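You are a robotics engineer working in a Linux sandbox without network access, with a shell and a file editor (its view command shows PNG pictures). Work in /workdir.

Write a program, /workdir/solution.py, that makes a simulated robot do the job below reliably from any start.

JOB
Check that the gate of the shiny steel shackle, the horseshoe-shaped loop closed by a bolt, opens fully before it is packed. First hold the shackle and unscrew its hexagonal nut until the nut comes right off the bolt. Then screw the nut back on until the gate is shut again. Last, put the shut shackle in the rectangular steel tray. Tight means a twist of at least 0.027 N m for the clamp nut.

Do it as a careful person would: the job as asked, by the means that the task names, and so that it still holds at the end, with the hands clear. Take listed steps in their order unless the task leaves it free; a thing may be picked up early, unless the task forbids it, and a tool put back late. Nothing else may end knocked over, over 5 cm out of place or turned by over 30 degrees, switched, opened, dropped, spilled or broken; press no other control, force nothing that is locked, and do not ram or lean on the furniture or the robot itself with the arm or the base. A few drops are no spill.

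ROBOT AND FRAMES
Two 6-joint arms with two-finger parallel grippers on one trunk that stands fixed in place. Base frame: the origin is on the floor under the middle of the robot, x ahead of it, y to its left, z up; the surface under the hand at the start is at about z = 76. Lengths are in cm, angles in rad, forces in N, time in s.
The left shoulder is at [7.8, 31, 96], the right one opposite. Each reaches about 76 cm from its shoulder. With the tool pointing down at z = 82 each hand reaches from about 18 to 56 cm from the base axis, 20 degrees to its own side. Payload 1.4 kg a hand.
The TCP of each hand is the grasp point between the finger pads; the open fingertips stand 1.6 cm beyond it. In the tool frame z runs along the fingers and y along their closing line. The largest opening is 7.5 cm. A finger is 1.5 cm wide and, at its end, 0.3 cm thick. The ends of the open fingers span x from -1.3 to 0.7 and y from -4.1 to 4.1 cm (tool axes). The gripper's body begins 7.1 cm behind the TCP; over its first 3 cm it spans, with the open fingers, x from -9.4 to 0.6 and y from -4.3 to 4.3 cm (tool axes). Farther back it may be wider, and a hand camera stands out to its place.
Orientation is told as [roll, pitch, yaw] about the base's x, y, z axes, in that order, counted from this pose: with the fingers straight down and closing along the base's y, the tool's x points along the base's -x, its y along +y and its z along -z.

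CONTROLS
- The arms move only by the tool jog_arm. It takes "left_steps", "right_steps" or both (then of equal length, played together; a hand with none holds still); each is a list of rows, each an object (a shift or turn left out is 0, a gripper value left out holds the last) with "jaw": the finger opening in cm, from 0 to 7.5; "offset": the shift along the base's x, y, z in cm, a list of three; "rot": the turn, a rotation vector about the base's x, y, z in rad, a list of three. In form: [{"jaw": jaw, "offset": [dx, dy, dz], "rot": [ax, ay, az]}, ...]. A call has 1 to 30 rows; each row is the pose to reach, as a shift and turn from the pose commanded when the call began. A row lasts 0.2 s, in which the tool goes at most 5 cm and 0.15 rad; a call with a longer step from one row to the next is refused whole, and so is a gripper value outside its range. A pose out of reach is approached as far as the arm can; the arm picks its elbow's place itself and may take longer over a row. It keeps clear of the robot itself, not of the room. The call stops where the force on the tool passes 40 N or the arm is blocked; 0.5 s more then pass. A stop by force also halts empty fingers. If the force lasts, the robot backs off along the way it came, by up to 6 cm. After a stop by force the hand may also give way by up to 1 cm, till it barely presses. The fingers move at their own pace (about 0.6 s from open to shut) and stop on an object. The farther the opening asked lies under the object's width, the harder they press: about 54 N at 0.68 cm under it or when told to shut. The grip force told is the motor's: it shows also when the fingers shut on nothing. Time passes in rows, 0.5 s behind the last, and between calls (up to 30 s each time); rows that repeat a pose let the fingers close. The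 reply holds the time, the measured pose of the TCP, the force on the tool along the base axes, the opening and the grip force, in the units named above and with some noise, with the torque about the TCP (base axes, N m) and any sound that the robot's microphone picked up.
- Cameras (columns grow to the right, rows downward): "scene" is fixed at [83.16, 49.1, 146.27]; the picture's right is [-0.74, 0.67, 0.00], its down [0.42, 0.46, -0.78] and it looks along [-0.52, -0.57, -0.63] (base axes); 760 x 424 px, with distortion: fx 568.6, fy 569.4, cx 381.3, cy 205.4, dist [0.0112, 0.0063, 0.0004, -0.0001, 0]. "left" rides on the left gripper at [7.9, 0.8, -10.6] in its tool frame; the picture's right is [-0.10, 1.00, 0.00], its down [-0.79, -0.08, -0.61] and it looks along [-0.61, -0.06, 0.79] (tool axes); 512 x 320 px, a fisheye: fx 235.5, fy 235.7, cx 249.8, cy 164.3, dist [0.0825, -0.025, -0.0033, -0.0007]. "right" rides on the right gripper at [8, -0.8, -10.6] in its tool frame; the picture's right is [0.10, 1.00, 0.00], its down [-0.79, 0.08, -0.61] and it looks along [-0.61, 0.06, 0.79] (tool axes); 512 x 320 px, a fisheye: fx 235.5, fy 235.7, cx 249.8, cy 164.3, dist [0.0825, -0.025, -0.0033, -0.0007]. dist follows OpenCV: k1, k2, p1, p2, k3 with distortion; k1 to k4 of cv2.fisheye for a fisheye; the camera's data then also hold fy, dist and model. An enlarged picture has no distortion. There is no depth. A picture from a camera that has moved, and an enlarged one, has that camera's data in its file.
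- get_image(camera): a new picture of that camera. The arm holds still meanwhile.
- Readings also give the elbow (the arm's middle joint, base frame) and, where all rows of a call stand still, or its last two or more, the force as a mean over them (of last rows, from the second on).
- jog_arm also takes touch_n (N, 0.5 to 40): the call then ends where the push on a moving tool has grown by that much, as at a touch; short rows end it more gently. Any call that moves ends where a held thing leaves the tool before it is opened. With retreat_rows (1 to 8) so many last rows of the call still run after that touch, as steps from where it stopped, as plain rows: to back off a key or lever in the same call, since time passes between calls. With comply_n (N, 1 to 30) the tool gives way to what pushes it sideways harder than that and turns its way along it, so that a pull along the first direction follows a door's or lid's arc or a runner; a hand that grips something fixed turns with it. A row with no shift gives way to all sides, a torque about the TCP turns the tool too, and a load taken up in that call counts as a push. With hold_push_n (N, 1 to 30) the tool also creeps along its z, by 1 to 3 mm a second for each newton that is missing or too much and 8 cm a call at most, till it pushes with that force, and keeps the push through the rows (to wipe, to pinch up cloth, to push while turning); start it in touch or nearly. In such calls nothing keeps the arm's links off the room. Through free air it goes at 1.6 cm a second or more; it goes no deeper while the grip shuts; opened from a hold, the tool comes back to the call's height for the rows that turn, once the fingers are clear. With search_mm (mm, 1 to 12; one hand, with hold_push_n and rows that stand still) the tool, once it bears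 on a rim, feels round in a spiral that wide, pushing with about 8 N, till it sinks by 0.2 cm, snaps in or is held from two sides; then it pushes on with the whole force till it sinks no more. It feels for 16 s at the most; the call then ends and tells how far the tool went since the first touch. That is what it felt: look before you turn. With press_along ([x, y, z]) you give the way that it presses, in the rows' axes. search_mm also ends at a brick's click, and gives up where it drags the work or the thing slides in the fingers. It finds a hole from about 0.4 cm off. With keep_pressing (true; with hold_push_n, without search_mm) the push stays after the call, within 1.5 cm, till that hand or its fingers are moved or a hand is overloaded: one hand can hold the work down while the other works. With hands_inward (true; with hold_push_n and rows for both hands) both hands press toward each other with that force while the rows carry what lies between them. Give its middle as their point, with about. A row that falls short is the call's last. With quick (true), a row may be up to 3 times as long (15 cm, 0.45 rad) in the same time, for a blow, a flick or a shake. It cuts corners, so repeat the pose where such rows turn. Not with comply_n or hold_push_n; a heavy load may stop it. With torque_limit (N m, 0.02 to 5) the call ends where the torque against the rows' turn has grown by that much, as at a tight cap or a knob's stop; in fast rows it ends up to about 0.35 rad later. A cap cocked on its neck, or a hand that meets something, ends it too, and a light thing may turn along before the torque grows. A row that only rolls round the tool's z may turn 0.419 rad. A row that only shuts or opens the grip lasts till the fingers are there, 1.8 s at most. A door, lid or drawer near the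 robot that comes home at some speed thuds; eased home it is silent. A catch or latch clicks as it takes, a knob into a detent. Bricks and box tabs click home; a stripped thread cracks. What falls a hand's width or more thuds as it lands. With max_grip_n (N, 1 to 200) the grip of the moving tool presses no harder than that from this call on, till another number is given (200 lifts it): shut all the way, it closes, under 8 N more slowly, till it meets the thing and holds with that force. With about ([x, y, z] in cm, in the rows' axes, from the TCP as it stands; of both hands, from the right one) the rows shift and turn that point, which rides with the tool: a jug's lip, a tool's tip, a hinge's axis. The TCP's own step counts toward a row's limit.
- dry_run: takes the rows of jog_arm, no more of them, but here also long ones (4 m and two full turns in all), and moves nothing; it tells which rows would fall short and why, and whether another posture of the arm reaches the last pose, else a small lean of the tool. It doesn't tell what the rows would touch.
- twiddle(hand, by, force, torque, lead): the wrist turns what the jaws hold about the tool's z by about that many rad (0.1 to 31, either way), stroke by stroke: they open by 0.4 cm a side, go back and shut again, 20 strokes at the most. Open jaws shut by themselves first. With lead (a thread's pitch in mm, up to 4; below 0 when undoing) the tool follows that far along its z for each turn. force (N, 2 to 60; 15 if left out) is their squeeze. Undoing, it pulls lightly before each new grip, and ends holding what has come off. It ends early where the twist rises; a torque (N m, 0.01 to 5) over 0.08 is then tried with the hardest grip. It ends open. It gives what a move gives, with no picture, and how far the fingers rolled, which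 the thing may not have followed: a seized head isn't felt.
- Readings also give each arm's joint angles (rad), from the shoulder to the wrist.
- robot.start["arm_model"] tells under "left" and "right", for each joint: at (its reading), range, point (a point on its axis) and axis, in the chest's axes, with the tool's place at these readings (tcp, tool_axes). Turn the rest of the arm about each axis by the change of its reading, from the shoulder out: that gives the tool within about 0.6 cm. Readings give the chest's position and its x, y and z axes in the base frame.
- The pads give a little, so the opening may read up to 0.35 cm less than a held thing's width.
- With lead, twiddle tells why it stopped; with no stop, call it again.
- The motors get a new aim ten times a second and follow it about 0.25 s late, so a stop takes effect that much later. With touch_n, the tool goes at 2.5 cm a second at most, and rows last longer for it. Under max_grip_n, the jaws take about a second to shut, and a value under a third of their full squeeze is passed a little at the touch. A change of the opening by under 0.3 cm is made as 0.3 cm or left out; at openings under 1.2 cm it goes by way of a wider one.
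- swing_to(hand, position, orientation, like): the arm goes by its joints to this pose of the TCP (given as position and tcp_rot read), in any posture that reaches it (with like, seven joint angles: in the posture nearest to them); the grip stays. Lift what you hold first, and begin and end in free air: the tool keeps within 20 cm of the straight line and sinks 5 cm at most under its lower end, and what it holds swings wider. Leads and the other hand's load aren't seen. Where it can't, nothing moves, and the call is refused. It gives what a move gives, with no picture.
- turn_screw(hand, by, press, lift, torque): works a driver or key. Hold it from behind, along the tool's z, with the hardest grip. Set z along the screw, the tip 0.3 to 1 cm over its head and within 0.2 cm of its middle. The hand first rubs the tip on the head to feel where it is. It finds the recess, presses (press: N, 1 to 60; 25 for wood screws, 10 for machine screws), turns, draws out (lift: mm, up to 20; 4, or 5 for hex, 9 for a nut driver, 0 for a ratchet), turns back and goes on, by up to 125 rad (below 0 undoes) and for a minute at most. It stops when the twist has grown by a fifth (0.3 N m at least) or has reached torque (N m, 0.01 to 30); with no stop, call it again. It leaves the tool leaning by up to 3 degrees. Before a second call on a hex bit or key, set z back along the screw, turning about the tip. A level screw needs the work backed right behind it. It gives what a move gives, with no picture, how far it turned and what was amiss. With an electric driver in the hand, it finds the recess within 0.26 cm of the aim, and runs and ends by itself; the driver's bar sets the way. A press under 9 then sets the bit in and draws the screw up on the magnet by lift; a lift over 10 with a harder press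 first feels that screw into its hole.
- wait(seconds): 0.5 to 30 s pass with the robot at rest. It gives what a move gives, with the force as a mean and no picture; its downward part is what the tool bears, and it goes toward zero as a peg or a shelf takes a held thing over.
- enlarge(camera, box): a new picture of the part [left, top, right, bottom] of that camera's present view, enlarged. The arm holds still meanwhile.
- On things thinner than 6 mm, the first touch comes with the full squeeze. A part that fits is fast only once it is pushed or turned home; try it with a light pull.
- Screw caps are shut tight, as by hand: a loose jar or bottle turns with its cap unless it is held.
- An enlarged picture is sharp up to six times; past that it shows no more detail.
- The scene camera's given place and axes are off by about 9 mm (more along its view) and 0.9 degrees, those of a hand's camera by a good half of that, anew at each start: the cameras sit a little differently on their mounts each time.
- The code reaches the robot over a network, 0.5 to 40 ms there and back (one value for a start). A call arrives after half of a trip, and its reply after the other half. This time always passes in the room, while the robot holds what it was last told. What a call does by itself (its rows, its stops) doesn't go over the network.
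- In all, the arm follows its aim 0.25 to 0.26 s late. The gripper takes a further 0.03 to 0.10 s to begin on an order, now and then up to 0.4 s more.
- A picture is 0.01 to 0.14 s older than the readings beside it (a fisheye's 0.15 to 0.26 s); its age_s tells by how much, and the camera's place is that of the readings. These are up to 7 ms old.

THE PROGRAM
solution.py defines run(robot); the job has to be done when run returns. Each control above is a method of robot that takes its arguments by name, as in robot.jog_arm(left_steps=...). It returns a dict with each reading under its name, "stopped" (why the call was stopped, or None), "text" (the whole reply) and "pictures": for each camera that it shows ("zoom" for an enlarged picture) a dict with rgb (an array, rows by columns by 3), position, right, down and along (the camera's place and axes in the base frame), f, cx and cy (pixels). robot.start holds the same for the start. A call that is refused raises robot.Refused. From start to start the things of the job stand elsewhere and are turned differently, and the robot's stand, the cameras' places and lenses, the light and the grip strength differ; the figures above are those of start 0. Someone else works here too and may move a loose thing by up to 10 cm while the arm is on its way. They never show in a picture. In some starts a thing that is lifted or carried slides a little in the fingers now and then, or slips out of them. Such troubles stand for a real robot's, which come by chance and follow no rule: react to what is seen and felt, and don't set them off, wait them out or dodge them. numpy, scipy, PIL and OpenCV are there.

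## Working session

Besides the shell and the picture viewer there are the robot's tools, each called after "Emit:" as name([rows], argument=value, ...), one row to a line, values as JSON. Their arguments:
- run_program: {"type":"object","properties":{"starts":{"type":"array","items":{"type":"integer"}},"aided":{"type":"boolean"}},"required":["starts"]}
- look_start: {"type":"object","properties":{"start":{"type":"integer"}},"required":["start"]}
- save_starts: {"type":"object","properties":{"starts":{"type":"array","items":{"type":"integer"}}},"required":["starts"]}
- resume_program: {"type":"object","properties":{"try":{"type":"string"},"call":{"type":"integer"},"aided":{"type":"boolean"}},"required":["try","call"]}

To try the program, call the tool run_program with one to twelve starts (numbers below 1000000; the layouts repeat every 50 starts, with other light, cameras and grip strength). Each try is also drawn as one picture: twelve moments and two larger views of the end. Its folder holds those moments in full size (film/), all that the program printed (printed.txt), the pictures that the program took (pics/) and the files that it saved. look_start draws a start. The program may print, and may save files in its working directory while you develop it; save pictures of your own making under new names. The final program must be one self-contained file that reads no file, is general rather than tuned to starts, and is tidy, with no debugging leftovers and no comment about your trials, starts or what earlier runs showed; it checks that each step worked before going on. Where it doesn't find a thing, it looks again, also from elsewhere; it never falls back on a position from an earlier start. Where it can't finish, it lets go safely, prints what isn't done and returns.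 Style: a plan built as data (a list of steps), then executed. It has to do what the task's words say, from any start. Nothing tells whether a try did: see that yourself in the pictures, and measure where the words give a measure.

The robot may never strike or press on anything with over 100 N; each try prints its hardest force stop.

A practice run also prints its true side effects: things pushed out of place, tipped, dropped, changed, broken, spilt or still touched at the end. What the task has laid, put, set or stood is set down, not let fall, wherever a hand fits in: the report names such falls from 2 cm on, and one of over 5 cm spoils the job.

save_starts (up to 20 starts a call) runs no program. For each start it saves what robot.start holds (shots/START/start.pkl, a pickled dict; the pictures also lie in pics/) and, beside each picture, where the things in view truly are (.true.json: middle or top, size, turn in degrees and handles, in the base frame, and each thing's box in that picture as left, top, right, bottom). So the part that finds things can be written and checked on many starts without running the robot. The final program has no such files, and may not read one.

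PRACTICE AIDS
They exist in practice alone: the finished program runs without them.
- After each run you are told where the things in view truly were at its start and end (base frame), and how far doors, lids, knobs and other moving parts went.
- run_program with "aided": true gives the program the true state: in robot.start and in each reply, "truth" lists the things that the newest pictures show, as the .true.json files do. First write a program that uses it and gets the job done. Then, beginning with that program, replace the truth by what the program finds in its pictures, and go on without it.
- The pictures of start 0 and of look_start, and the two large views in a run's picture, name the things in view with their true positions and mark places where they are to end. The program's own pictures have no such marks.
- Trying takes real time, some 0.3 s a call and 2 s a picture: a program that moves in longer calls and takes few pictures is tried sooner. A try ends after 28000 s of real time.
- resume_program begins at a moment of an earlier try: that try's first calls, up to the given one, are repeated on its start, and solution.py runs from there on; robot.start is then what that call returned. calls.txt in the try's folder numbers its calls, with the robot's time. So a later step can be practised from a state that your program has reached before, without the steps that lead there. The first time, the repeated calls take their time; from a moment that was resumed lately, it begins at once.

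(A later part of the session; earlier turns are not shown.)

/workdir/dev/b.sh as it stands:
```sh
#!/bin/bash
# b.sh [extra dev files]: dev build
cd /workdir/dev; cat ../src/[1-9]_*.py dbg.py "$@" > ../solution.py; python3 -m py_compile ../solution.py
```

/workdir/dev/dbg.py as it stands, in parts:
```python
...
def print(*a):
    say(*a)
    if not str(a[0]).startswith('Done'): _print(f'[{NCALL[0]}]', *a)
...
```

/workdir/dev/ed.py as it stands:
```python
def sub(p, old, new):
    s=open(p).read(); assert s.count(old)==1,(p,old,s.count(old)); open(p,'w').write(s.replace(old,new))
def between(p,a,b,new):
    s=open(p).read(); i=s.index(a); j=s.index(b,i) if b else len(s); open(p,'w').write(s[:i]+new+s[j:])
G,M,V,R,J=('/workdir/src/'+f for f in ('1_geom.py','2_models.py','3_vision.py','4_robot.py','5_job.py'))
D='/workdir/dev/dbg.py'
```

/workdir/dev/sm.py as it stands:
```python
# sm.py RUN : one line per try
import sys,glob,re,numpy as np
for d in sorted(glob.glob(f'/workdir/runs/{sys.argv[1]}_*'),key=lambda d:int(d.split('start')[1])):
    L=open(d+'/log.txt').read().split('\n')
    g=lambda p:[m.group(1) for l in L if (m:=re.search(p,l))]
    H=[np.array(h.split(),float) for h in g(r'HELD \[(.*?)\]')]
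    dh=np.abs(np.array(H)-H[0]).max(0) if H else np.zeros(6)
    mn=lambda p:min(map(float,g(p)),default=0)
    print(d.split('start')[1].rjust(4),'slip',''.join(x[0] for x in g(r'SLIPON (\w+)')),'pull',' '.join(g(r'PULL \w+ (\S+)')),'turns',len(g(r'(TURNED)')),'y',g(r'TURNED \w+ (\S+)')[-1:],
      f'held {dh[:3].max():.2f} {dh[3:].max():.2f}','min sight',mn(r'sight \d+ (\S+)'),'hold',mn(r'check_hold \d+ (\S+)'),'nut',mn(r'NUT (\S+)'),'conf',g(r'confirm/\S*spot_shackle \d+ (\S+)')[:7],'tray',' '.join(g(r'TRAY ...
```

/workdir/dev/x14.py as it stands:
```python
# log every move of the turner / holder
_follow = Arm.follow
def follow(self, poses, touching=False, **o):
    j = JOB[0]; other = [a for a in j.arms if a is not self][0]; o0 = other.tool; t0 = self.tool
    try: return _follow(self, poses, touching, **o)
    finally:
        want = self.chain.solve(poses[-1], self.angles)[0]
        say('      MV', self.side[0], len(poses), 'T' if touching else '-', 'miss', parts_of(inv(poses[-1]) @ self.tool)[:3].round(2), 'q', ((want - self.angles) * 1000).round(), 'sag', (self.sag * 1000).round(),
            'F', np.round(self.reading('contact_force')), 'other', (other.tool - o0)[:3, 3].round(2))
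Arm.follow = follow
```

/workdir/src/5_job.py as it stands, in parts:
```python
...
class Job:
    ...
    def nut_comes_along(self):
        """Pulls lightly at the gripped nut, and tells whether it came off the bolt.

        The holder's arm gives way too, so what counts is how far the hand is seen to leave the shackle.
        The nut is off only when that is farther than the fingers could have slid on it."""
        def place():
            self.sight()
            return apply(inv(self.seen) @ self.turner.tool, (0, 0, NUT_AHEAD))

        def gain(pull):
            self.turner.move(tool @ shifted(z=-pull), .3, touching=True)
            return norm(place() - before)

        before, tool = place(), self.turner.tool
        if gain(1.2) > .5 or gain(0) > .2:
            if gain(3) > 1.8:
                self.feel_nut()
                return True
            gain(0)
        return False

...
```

```bash
cd /workdir/dev; ./b.sh x14.py
```

```text
(no output)
```

Emit:
run_program(starts=[72,81,70,71,75,76,80,122,127,128,129,131])

```text
start 72: the program ran to its end; ended at 689 s after 501 calls; force stops 0; side effects: none; picture: runs/054_start72/film.png
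truly, at the start (base frame, cm): gate clamp middle [60.6, 13.2, 77.4], turned 0.0 degrees; steel tray middle [45.7, -0.5, 78.0], turned -63.0 degrees; clamp nut middle [57.3, 11.0, 77.6], turned 0.0 degrees; rusty plate middle [50.4, -33.8, 76.1], turned -135.0 degrees; scrap plate middle [56.9, -27.4, 76.1], turned -135.0 degrees; angle iron middle [62.9, -21.8, 77.7], turned 126.0 degrees
truly, at the end (base frame, cm): gate clamp middle [47.1, -0.1, 77.8], turned -35.0 degrees; steel tray middle [45.8, -0.5, 78.0], turned -63.0 degrees; rusty plate middle [50.4, -33.8, 76.1], turned -135.0 degrees; polish tin middle [25.5, -59.4, 77.4], turned -135.0 degrees; scrap plate middle [56.9, -27.4, 76.1], turned -135.0 degrees; cement flake middle [59.7, -46.1, 76.2], turned 3.0 degrees; wax tin middle [32.2, -67.5, 77.7], turned -135.0 degrees; gear wheel middle [52.4, -62.4, 80.0], turned -135.0 degrees; cement flake middle [61.9, -40.7, 76.2], turned -32.0 degrees; cement flake middle [63.3, -38.6, 76.1], turned -5.0 degrees; cement flake middle [63.8, -47.5, 76.2], turned -10.0 degrees; angle iron middle [62.9, -21.8, 77.7], turned 126.0 degrees; cement flake middle [66.4, -45.7, 76.2], turned -24.0 degrees; cement flake middle [66.6, -31.3, 76.2], turned -46.0 degrees; stone chip middle [67.6, -36.1, 76.4], turned -112.0 degrees; cement flake middle [67.8, -42.8, 76.2], turned -57.0 degrees
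[501] real 963 cpu 43

start 81: the program ran to its end; ended at 751 s after 546 calls; force stops 0; side effects: none; picture: runs/054_start81/film.png
truly, at the start (base frame, cm): gate clamp middle [53.5, 17.1, 77.4], turned 45.0 degrees; steel tray middle [54.9, -13.1, 78.0], turned 47.0 degrees; clamp nut middle [52.8, 13.3, 77.6], turned 45.0 degrees
truly, at the end (base frame, cm): gate clamp middle [56.0, -14.7, 77.8], turned -42.0 degrees; steel tray middle [54.9, -13.1, 78.0], turned 47.0 degrees; clamp nut middle [52.1, -14.0, 78.0], turned -42.0 degrees
[546] real 1002 cpu 59

start 70: the program ran to its end; ended at 697 s after 469 calls; force stops 0; side effects: none; picture: runs/054_start70/film.png
truly, at the start (base frame, cm): gate clamp middle [57.1, 9.6, 77.4], turned 0.0 degrees; steel tray middle [37.7, -6.6, 78.0], turned 32.0 degrees; clamp nut middle [53.8, 7.5, 77.6], turned 0.0 degrees; rusty plate middle [46.9, -37.3, 76.1], turned -135.0 degrees; scrap plate middle [53.3, -30.9, 76.1], turned -135.0 degrees; angle iron middle [59.4, -25.3, 77.7], turned 126.0 degrees; stone chip middle [63.0, -23.3, 76.8], turned -104.0 degrees; stone chip middle [64.6, -19.9, 76.7], turned -78.0 degrees; stone chip middle [67.2, -20.2, 76.4], turned -62.0 degrees; stone chip middle [65.5, -26.3, 76.5], turned -125.0 degrees; stone chip middle [67.4, -23.7, 76.3], turned -29.0 degrees
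truly, at the end (base frame, cm): gate clamp middle [37.4, -7.9, 77.8], turned -46.0 degrees; steel tray middle [37.7, -6.6, 78.0], turned 32.0 degrees; rusty plate middle [46.9, -37.3, 76.1], turned -135.0 degrees; scrap plate middle [53.3, -30.9, 76.1], turned -135.0 degrees; cement flake middle [56.2, -49.6, 76.2], turned 3.0 degrees; cement flake middle [54.3, -52.8, 76.1], turned 26.0 degrees; polish tin middle [21.9, -62.9, 77.4], turned -135.0 degrees; cement flake middle [58.4, -44.2, 76.2], turned -32.0 degrees; cement flake middle [59.8, -42.1, 76.1], turned -5.0 degrees; angle iron middle [59.4, -25.3, 77.7], turned 126.0 degrees; gear wheel middle [48.9, -65.9, 80.0], turned -135.0 degrees; clamp nut middle [33.5, -7.0, 78.0], turned -46.0 degrees; cement flake middle [63.1, -34.9, 76.2], turned -46.0 degrees; stone chip middle [64.1, -39.6, 76.4], turned -112.0 degrees; wax tin middle [28.7, -71.1, 77.7], turned -135.0 degrees; stone chip middle [63.0, -23.3, 76.8], turned -104.0 degrees
[469] real 959 cpu 42

start 71: the program ran to its end; ended at 704 s after 493 calls; force stops 0; side effects: none; picture: runs/054_start71/film.png
truly, at the start (base frame, cm): gate clamp middle [60.6, 13.2, 77.4], turned 0.0 degrees; steel tray middle [38.4, -9.5, 78.0], turned -45.0 degrees; rusty plate middle [50.4, -33.8, 76.1], turned -135.0 degrees; clamp nut middle [57.3, 11.0, 77.6], turned 0.0 degrees; scrap plate middle [56.9, -27.4, 76.1], turned -135.0 degrees; angle iron middle [62.9, -21.8, 77.7], turned 126.0 degrees
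truly, at the end (base frame, cm): gate clamp middle [39.5, -9.2, 77.8], turned -57.0 degrees; steel tray middle [38.4, -9.5, 78.0], turned -45.0 degrees; rusty plate middle [50.4, -33.8, 76.1], turned -135.0 degrees; polish tin middle [25.5, -59.4, 77.4], turned -135.0 degrees; wax tin middle [32.2, -67.5, 77.7], turned -135.0 degrees; scrap plate middle [56.9, -27.4, 76.1], turned -135.0 degrees; cement flake middle [59.7, -46.1, 76.2], turned 3.0 degrees; gear wheel middle [52.4, -62.4, 80.0], turned -135.0 degrees; cement flake middle [61.9, -40.7, 76.2], turned -32.0 degrees; clamp nut middle [35.9, -7.5, 78.0], turned -57.0 degrees; cement flake middle [63.3, -38.6, 76.1], turned -5.0 degrees; cement flake middle [63.8, -47.5, 76.2], turned -10.0 degrees; angle iron middle [62.9, -21.8, 77.7], turned 126.0 degrees; cement flake middle [66.4, -45.7, 76.2], turned -24.0 degrees; cement flake middle [66.6, -31.3, 76.2], turned -46.0 degrees; stone chip middle [67.6, -36.1, 76.4], turned -112.0 degrees
[493] real 969 cpu 48

start 75: the program ran to its end; ended at 717 s after 500 calls; force stops 0; side effects: none; picture: runs/054_start75/film.png
truly, at the start (base frame, cm): gate clamp middle [60.6, 13.2, 77.4], turned 0.0 degrees; steel tray middle [42.6, -5.1, 78.0], turned -74.0 degrees; rusty plate middle [50.4, -33.8, 76.1], turned -135.0 degrees; scrap plate middle [56.9, -27.4, 76.1], turned -135.0 degrees; angle iron middle [62.9, -21.8, 77.7], turned 126.0 degrees; clamp nut middle [57.3, 11.0, 77.6], turned 0.0 degrees; stone chip middle [66.5, -19.8, 76.8], turned -104.0 degrees; stone chip middle [68.1, -16.4, 76.7], turned -78.0 degrees
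truly, at the end (base frame, cm): gate clamp middle [44.2, -5.1, 77.8], turned -45.0 degrees; steel tray middle [42.6, -5.1, 78.0], turned -74.0 degrees; rusty plate middle [50.4, -33.8, 76.1], turned -135.0 degrees; polish tin middle [25.5, -59.4, 77.4], turned -135.0 degrees; scrap plate middle [56.9, -27.4, 76.1], turned -135.0 degrees; wax tin middle [32.2, -67.5, 77.7], turned -135.0 degrees; gear wheel middle [52.4, -62.4, 80.0], turned -135.0 degrees; angle iron middle [62.9, -21.8, 77.7], turned 126.0 degrees; clamp nut middle [40.3, -4.3, 78.0], turned -45.0 degrees; stone chip middle [67.6, -36.1, 76.4], turned -112.0 degrees; wire offcut middle [65.2, -57.6, 77.6], turned -137.0 degrees; square bar middle [67.2, -53.9, 76.7], turned -135.0 degrees; scouring pad middle [15.6, -72.1, 76.4], its own corners [[9.8, -70.0, 76.4], [15.6, -78.2, 76.4], [21.3, -74.2, 76.4], [15.6, -66.0, 76.4]], 100% lying open; stone chip middle [66.5, -19.8, 76.8], turned -104.0 degrees; stone chip middle [71.3, -36.6, 76.4], turned -36.0 degrees
truly, parts that move: pliers handle turns from 0 (shut) to 32 (open) degrees: 0 at the start, 0 to 0 on the way, 0 at the end
[500] real 987 cpu 43

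start 76: the program ran to its end; ended at 649 s after 432 calls; force stops 0; side effects: none; picture: runs/054_start76/film.png
truly, at the start (base frame, cm): gate clamp middle [60.6, 6.1, 77.4], turned 0.0 degrees; steel tray middle [51.6, -14.0, 78.0], turned 47.0 degrees; clamp nut middle [57.3, 3.9, 77.6], turned 0.0 degrees
truly, at the end (base frame, cm): gate clamp middle [52.5, -15.1, 77.8], turned -46.0 degrees; steel tray middle [51.6, -14.0, 78.0], turned 47.0 degrees; rusty plate middle [50.4, -40.9, 76.1], turned -135.0 degrees; cement flake middle [54.1, -51.2, 76.2], turned -16.0 degrees; scrap plate middle [56.9, -34.4, 76.1], turned -135.0 degrees; clamp nut middle [48.7, -14.3, 78.0], turned -46.0 degrees; polish tin middle [25.5, -66.5, 77.4], turned -135.0 degrees; angle iron middle [62.9, -28.8, 77.7], turned 126.0 degrees; cement flake middle [59.7, -53.2, 76.2], turned 3.0 degrees; cement flake middle [61.9, -47.8, 76.2], turned -32.0 degrees; cement flake middle [57.8, -56.4, 76.1], turned 26.0 degrees; cement flake middle [63.3, -45.6, 76.1], turned -5.0 degrees; wire end middle [63.5, -51.3, 76.1], turned -92.0 degrees; cement flake middle [65.0, -47.6, 76.2], turned -115.0 degrees; cement flake middle [60.5, -57.2, 76.2], turned -102.0 degrees; cement flake middle [66.6, -38.4, 76.2], turned -46.0 degrees
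[432] real 898 cpu 44

start 80: the program ran to its end; ended at 709 s after 476 calls; force stops 0; side effects: none; picture: runs/054_start80/film.png
truly, at the start (base frame, cm): gate clamp middle [57.1, 9.6, 77.4], turned 0.0 degrees; steel tray middle [37.8, -17.2, 78.0], turned 36.0 degrees; rusty plate middle [46.9, -37.3, 76.1], turned -135.0 degrees; scrap plate middle [53.3, -30.9, 76.1], turned -135.0 degrees; angle iron middle [59.4, -25.3, 77.7], turned 126.0 degrees; clamp nut middle [53.8, 7.4, 77.6], turned 0.0 degrees; stone chip middle [63.0, -23.3, 76.8], turned -104.0 degrees; stone chip middle [64.6, -20.0, 76.7], turned -78.0 degrees
truly, at the end (base frame, cm): gate clamp middle [39.1, -16.3, 77.8], turned -61.0 degrees; steel tray middle [37.8, -17.2, 78.0], turned 36.0 degrees; rusty plate middle [46.9, -37.3, 76.1], turned -135.0 degrees; cement flake middle [50.6, -47.7, 76.2], turned -16.0 degrees; clamp nut middle [35.5, -14.5, 78.0], turned -61.0 degrees; scrap plate middle [53.3, -30.9, 76.1], turned -135.0 degrees; cement flake middle [56.1, -49.7, 76.2], turned 3.0 degrees; polish tin middle [21.9, -62.9, 77.4], turned -135.0 degrees; cement flake middle [54.3, -52.8, 76.1], turned 26.0 degrees; cement flake middle [58.4, -44.2, 76.2], turned -32.0 degrees; cement flake middle [59.8, -42.1, 76.1], turned -5.0 degrees; angle iron middle [59.4, -25.3, 77.7], turned 126.0 degrees; cement flake middle [57.0, -53.7, 76.2], turned -102.0 degrees; wire end middle [59.9, -47.8, 76.1], turned -92.0 degrees; cement flake middle [61.4, -44.1, 76.2], turned -115.0 degrees; gear wheel middle [48.9, -65.9, 80.0], turned -135.0 degrees
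truly, parts that move: pliers handle turns from 0 (shut) to 32 (open) degrees: 0 at the start, 0 to 0 on the way, 0 at the end
[476] real 970 cpu 53

start 122: the program ran to its end; ended at 718 s after 532 calls; force stops 0; side effects: none; picture: runs/054_start122/film.png
truly, at the start (base frame, cm): gate clamp middle [60.6, 13.2, 77.4], turned 0.0 degrees; steel tray middle [45.7, -0.5, 78.0], turned -63.0 degrees; clamp nut middle [57.3, 11.0, 77.6], turned 0.0 degrees; rusty plate middle [50.4, -33.8, 76.1], turned -135.0 degrees; scrap plate middle [56.9, -27.4, 76.1], turned -135.0 degrees; angle iron middle [62.9, -21.8, 77.7], turned 126.0 degrees
truly, at the end (base frame, cm): gate clamp middle [46.2, -1.2, 77.8], turned -39.0 degrees; steel tray middle [45.8, -0.5, 78.0], turned -63.0 degrees; rusty plate middle [50.4, -33.8, 76.1], turned -135.0 degrees; polish tin middle [25.5, -59.4, 77.4], turned -135.0 degrees; scrap plate middle [56.9, -27.4, 76.1], turned -135.0 degrees; cement flake middle [57.8, -49.3, 76.1], turned 26.0 degrees; cement flake middle [59.7, -46.1, 76.2], turned 3.0 degrees; wax tin middle [32.2, -67.5, 77.7], turned -135.0 degrees; gear wheel middle [52.4, -62.4, 80.0], turned -135.0 degrees; cement flake middle [61.9, -40.7, 76.2], turned -32.0 degrees; cement flake middle [63.3, -38.6, 76.1], turned -5.0 degrees; cement flake middle [63.8, -47.4, 76.2], turned -10.0 degrees; angle iron middle [62.9, -21.8, 77.7], turned 126.0 degrees; cement flake middle [66.4, -45.7, 76.2], turned -24.0 degrees; cement flake middle [66.6, -31.3, 76.2], turned -46.0 degrees; stone chip middle [67.6, -36.1, 76.4], turned -112.0 degrees
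[472] Could not tighten the nut: the nut did not stay against its seat.
[532] real 996 cpu 50

start 127: the program ran to its end; ended at 701 s after 456 calls; force stops 0; side effects: none; picture: runs/054_start127/film.png
truly, at the start (base frame, cm): gate clamp middle [57.1, 9.6, 77.4], turned 0.0 degrees; steel tray middle [39.7, -11.5, 78.0], turned 6.0 degrees; clamp nut middle [53.8, 7.5, 77.6], turned 0.0 degrees; rusty plate middle [46.9, -37.3, 76.1], turned -135.0 degrees; scrap plate middle [53.3, -30.9, 76.1], turned -135.0 degrees; angle iron middle [59.4, -25.3, 77.7], turned 126.0 degrees; stone chip middle [63.0, -23.3, 76.8], turned -104.0 degrees; stone chip middle [64.6, -19.9, 76.7], turned -78.0 degrees; stone chip middle [65.5, -26.3, 76.5], turned -125.0 degrees
truly, at the end (base frame, cm): gate clamp middle [39.4, -11.6, 77.8], turned -51.0 degrees; steel tray middle [39.7, -11.5, 78.0], turned 6.0 degrees; rusty plate middle [46.9, -37.3, 76.1], turned -135.0 degrees; cement flake middle [50.6, -47.6, 76.2], turned -16.0 degrees; scrap plate middle [53.3, -30.9, 76.1], turned -135.0 degrees; cement flake middle [56.2, -49.6, 76.2], turned 3.0 degrees; polish tin middle [21.9, -62.9, 77.4], turned -135.0 degrees; cement flake middle [54.3, -52.8, 76.1], turned 26.0 degrees; cement flake middle [58.4, -44.2, 76.2], turned -32.0 degrees; clamp nut middle [35.6, -10.4, 78.0], turned -51.0 degrees; cement flake middle [59.8, -42.1, 76.1], turned -5.0 degrees; angle iron middle [59.4, -25.3, 77.7], turned 126.0 degrees; cement flake middle [57.0, -53.6, 76.2], turned -102.0 degrees; wire end middle [59.9, -47.8, 76.1], turned -92.0 degrees; cement flake middle [61.4, -44.1, 76.2], turned -115.0 degrees; gear wheel middle [48.9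, -65.9, 80.0], turned -135.0 degrees
truly, parts that move: pliers handle turns from 0 (shut) to 32 (open) degrees: 0 at the start, 0 to 0 on the way, 0 at the end
[456] real 945 cpu 44

start 128: the program ran to its end; ended at 668 s after 476 calls; force stops 0; side effects: none; picture: runs/054_start128/film.png
truly, at the start (base frame, cm): gate clamp middle [64.1, 9.7, 77.4], turned 0.0 degrees; steel tray middle [45.0, -11.3, 78.0], turned 14.0 degrees; clamp nut middle [60.8, 7.5, 77.6], turned 0.0 degrees; rusty plate middle [54.0, -37.3, 76.1], turned -135.0 degrees; scrap plate middle [60.4, -30.9, 76.1], turned -135.0 degrees; angle iron middle [66.5, -25.3, 77.7], turned 126.0 degrees
truly, at the end (base frame, cm): gate clamp middle [46.0, -10.2, 77.8], turned -48.0 degrees; steel tray middle [45.0, -11.3, 78.0], turned 14.0 degrees; rusty plate middle [54.0, -37.3, 76.1], turned -135.0 degrees; polish tin middle [29.0, -62.9, 77.4], turned -135.0 degrees; clamp nut middle [42.2, -9.2, 78.0], turned -48.0 degrees; scrap plate middle [60.4, -30.9, 76.1], turned -135.0 degrees; cement flake middle [63.2, -49.6, 76.2], turned 3.0 degrees; wax tin middle [35.7, -71.1, 77.7], turned -135.0 degrees; cement flake middle [65.5, -44.2, 76.2], turned -32.0 degrees; cement flake middle [66.8, -42.1, 76.1], turned -5.0 degrees; gear wheel middle [56.0, -65.9, 80.0], turned -135.0 degrees; angle iron middle [66.5, -25.3, 77.7], turned 126.0 degrees; cement flake middle [67.3, -51.0, 76.2], turned -10.0 degrees; cement flake middle [70.2, -34.9, 76.2], turned -46.0 degrees; stone chip middle [71.2, -39.6, 76.4], turned -112.0 degrees; cement flake middle [69.9, -49.2, 76.2], turned -24.0 degrees
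[476] real 954 cpu 45

start 129: the program ran to its end; ended at 745 s after 526 calls; force stops 0; side effects: none; picture: runs/054_start129/film.png
truly, at the start (base frame, cm): gate clamp middle [53.5, 17.1, 77.4], turned 45.0 degrees; steel tray middle [53.3, -14.9, 78.0], turned 147.0 degrees
truly, at the end (base frame, cm): gate clamp middle [50.2, -13.6, 77.8], turned -42.0 degrees; steel tray middle [53.3, -14.9, 78.0], turned 147.0 degrees; clamp nut middle [46.3, -13.0, 78.0], turned -42.0 degrees
[526] real 1038 cpu 67

start 131: the program ran to its end; ended at 703 s after 471 calls; force stops 0; side effects: none; picture: runs/054_start131/film.png
truly, at the start (base frame, cm): gate clamp middle [53.5, 17.1, 77.4], turned 45.0 degrees; steel tray middle [54.9, -13.1, 78.0], turned 47.0 degrees; clamp nut middle [52.8, 13.3, 77.6], turned 45.0 degrees
truly, at the end (base frame, cm): gate clamp middle [55.3, -13.5, 77.8], turned -42.0 degrees; steel tray middle [54.9, -13.1, 78.0], turned 47.0 degrees; clamp nut middle [51.4, -12.9, 78.0], turned -42.0 degrees
[471] real 945 cpu 48
```

```bash
cd /workdir; cat src/[1-9]_*.py > solution.py; cd dev; python3 sm.py 054 | cut -c1-150
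```

```text
  70 slip T pull .01/.01 1.08/2.92 .01/.01 turns 26 y ['-2.603'] held 0.02 0.05 min sight 0.52 hold 0.71 nut 0.35 conf ['0.73'] tray s0.90 r0.92 s0.83
  71 slip T pull .02/.02 1.00/2.75 .00/.01 turns 26 y ['-2.604'] held 0.13 0.14 min sight 0.57 hold 0.38 nut 0.42 conf ['0.75'] tray s0.89 r0.93 s0.79
  72 slip T pull .01/.01 1.13/2.92 .02/.02 turns 26 y ['-2.602'] held 0.20 0.14 min sight 0.54 hold 0.69 nut 0.48 conf ['0.77'] tray s0.89 r0.93 s0.79
  75 slip FT pull .01/.01 1.02/2.94 .00/.00 turns 27 y ['-2.601'] held 0.05 0.03 min sight 0.58 hold 0.74 nut 0.46 conf ['0.79'] tray s0.90 r0.93 s0.7
  76 slip T pull .01/.01 1.11/2.91 .01/.02 turns 26 y ['-2.598'] held 0.01 0.02 min sight 0.57 hold 0.71 nut 0.49 conf ['0.72'] tray s0.92 r0.94 s0.77
  80 slip T pull .02/.02 .97/2.70 .03/.04 turns 26 y ['-2.602'] held 0.37 0.12 min sight 0.55 hold 0.54 nut 0.28 conf ['0.23', '0.75'] tray s0.92 r0.9
  81 slip T pull .02/.01 .54/2.37 .01/.01 turns 26 y ['-2.6'] held 0.03 0.03 min sight 0.57 hold 0.68 nut 0.22 conf ['0.29', '0.76'] tray s0.89 r0.59 
 122 slip T pull .01/.01 .98/2.73 .01/.02 turns 27 y ['-2.604'] held 0.00 0.02 min sight 0.59 hold 0.72 nut 0.33 conf ['0.18', '0.80'] tray s0.89 r0.9
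 127 slip T pull .00/.01 .63/2.48 .01/.00 turns 26 y ['-2.603'] held 0.02 0.04 min sight 0.53 hold 0.67 nut 0.37 conf ['0.20', '0.80'] tray s0.91 r0.9
 128 slip T pull .01/.01 .99/2.71 .03/.01 turns 26 y ['-2.599'] held 0.02 0.03 min sight 0.54 hold 0.67 nut 0.41 conf ['0.76'] tray s0.88 r0.92 s0.74 
 129 slip T pull .00/.00 .85/2.74 .01/.01 turns 26 y ['-2.601'] held 0.01 0.05 min sight 0.58 hold 0.65 nut 0.37 conf ['0.74'] tray s0.88 r0.63 s0.48 
 131 slip T pull .01/.01 .93/2.86 .02/.02 turns 26 y ['-2.601'] held 0.02 0.01 min sight 0.61 hold 0.74 nut 0.37 conf ['0.81'] tray s0.89 r0.83 s0.83 
```

```bash
cd /workdir; sed -n '/STEP tighten/,/STEP take the free/p' runs/054_start122/log.txt | grep -E 'NUT|TURNED|>>|Could|Done' | sed -E 's/ +/ /g' | cut -c1-110; echo; for f in runs/05[34]_*/log.txt; do tac $f | sed -n '/Done: tighten/,/STEP tighten/p' | tac | python3 -c "
import sys,re
L=sys.stdin.read()
print('$f'[14:-8],'row',re.findall(r'row (\d+)',L),[(m[0],m[1].split()[1],m[1].split()[4]) for m in re.findall(r'NUT (\S+) \[(.*?)\]',L)])" | tr -d "',"; done; cd dev; python3 - <<'E'
from ed import *
sub(J,'if gain(1.2) > .5 or gain(0) > .2:','if gain(1.2) > .2 or gain(0) > .15:')
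E
```

```text
[463 644.4] #163 NUT 0.55 [-0. -2.607 0.001 0. 0.676 0. ]
[465 648.2] >> ['stopped in row 4 (right hand): the torque grew by the amount asked; the commanded pose is now
[465 648.2] TURNED True -2.606 1.54 5.61
[469 649.6] #166 NUT 0.36 [-0.001 -2.618 -0.001 -0. 0.877 0. ]
[472 650.9] #168 NUT 0.54 [-0.009 -2.605 -0.009 0.001 0.725 -0. ]
[472 650.9] Could not tighten the nut: the nut did not stay against its seat.
[487 666.3] Done: bring the free hand to the nut.
[497 673.2] #178 NUT 0.49 [-0.006 -2.605 -0.007 0. 0.722 -0. ]
[499 676.3] >> ['stopped in row 3 (right hand): the torque grew by the amount asked; the commanded pose is now
[499 676.3] TURNED True -2.604 1.54 5.61
[503 677.8] #181 NUT 0.33 [ 0. -2.427 0. -0. 0.718 0. ]
[506 679.3] #183 NUT 0.53 [-0.008 -2.605 -0.008 0.001 0.725 -0. ]
[506 679.3] Done: tighten the nut.

28 row [4] [(0.52 -2.597 0.742) (0.50 -2.591 0.833) (0.48 -2.598 0.821)]
72 row [3] [(0.64 -2.602 0.329) (0.58 -2.599 0.355) (0.62 -2.6 0.347)]
73 row [3] [(0.51 -2.603 0.014) (0.50 -2.604 0.055) (0.52 -2.604 0.038)]
74 row [3] [(0.49 -2.602 0.922) (0.46 -2.6 0.956) (0.46 -2.605 0.948)]
77 row [3] [(0.53 -2.602 1.004) (0.38 -2.602 1.057) (0.54 -2.601 1.047)]
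78 row [3] [(0.60 -2.601 0.717) (0.48 -2.602 0.743) (0.56 -2.6 0.732)]
79 row [4] [(0.58 -2.604 0.748) (0.45 -2.603 0.784) (0.64 -2.604 0.778)]
81 row [3] [(0.55 -2.599 0.927) (0.39 -2.599 0.963) (0.50 -2.599 0.905)]
122 row [3] [(0.49 -2.605 0.722) (0.33 -2.427 0.718) (0.53 -2.605 0.725)]
127 row [5] [(0.55 -2.604 0.969) (0.37 -2.605 -0.007) (0.56 -2.603 -0.023)]
128 row [3] [(0.59 -2.6 0.711) (0.57 -2.607 0.735) (0.53 -2.599 0.725)]
129 row [5] [(0.57 -2.603 0.788) (0.37 -2.601 0.819) (0.62 -2.6 0.819)]
131 row [3] [(0.60 -2.601 0.923) (0.37 -2.604 0.947) (0.58 -2.601 0.937)]
70 row [3] [(0.45 -2.604 0.933) (0.35 -2.606 0.954) (0.53 -2.602 0.942)]
71 row [3] [(0.58 -2.605 0.822) (0.55 -2.604 0.846) (0.57 -2.604 0.841)]
72 row [3] [(0.57 -2.603 0.732) (0.51 -2.6 0.831) (0.53 -2.603 0.745)]
75 row [12] [(0.60 -2.607 0.771) (0.46 -2.606 0.848) (0.55 -2.604 0.839)]
76 row [3] [(0.55 -2.599 0.902) (0.51 -2.604 0.926) (0.53 -2.6 0.914)]
80 row [4] [(0.58 -2.604 0.933) (0.28 -2.592 0.116) (0.54 -2.619 0.952) (0.55 -2.604 0.941)]
81 row [3] [(0.52 -2.601 0.902) (0.22 -2.596 -0.007) (0.52 -2.63 0.935) (0.51 -2.598 0.894)]
```

```bash
cd /workdir; cat src/[1-9]_*.py > solution.py; python3 -m py_compile solution.py && echo ok; awk 'length>120' solution.py | wc -l; wc -l solution.py; grep -n -i "open(\|truth\|pickle\|debug\|trial\|imwrite\|\.save(" solution.py
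```

```text
ok
0
1335 solution.py
613:    def open(self, opening):
618:        self.open(min(self.opening + 1.6, WIDE_OPEN))
969:            self.turner.open(ROUND_NUT)
1022:                    arm.open(opening)
1054:        arm.open(WIDE_OPEN)
1109:            turner.open(ROUND_NUT)
1185:        self.turner.open(ROUND_NUT)
1237:        arm.open(WIDE_OPEN)
1269:                turner.open(ROUND_NUT)
```

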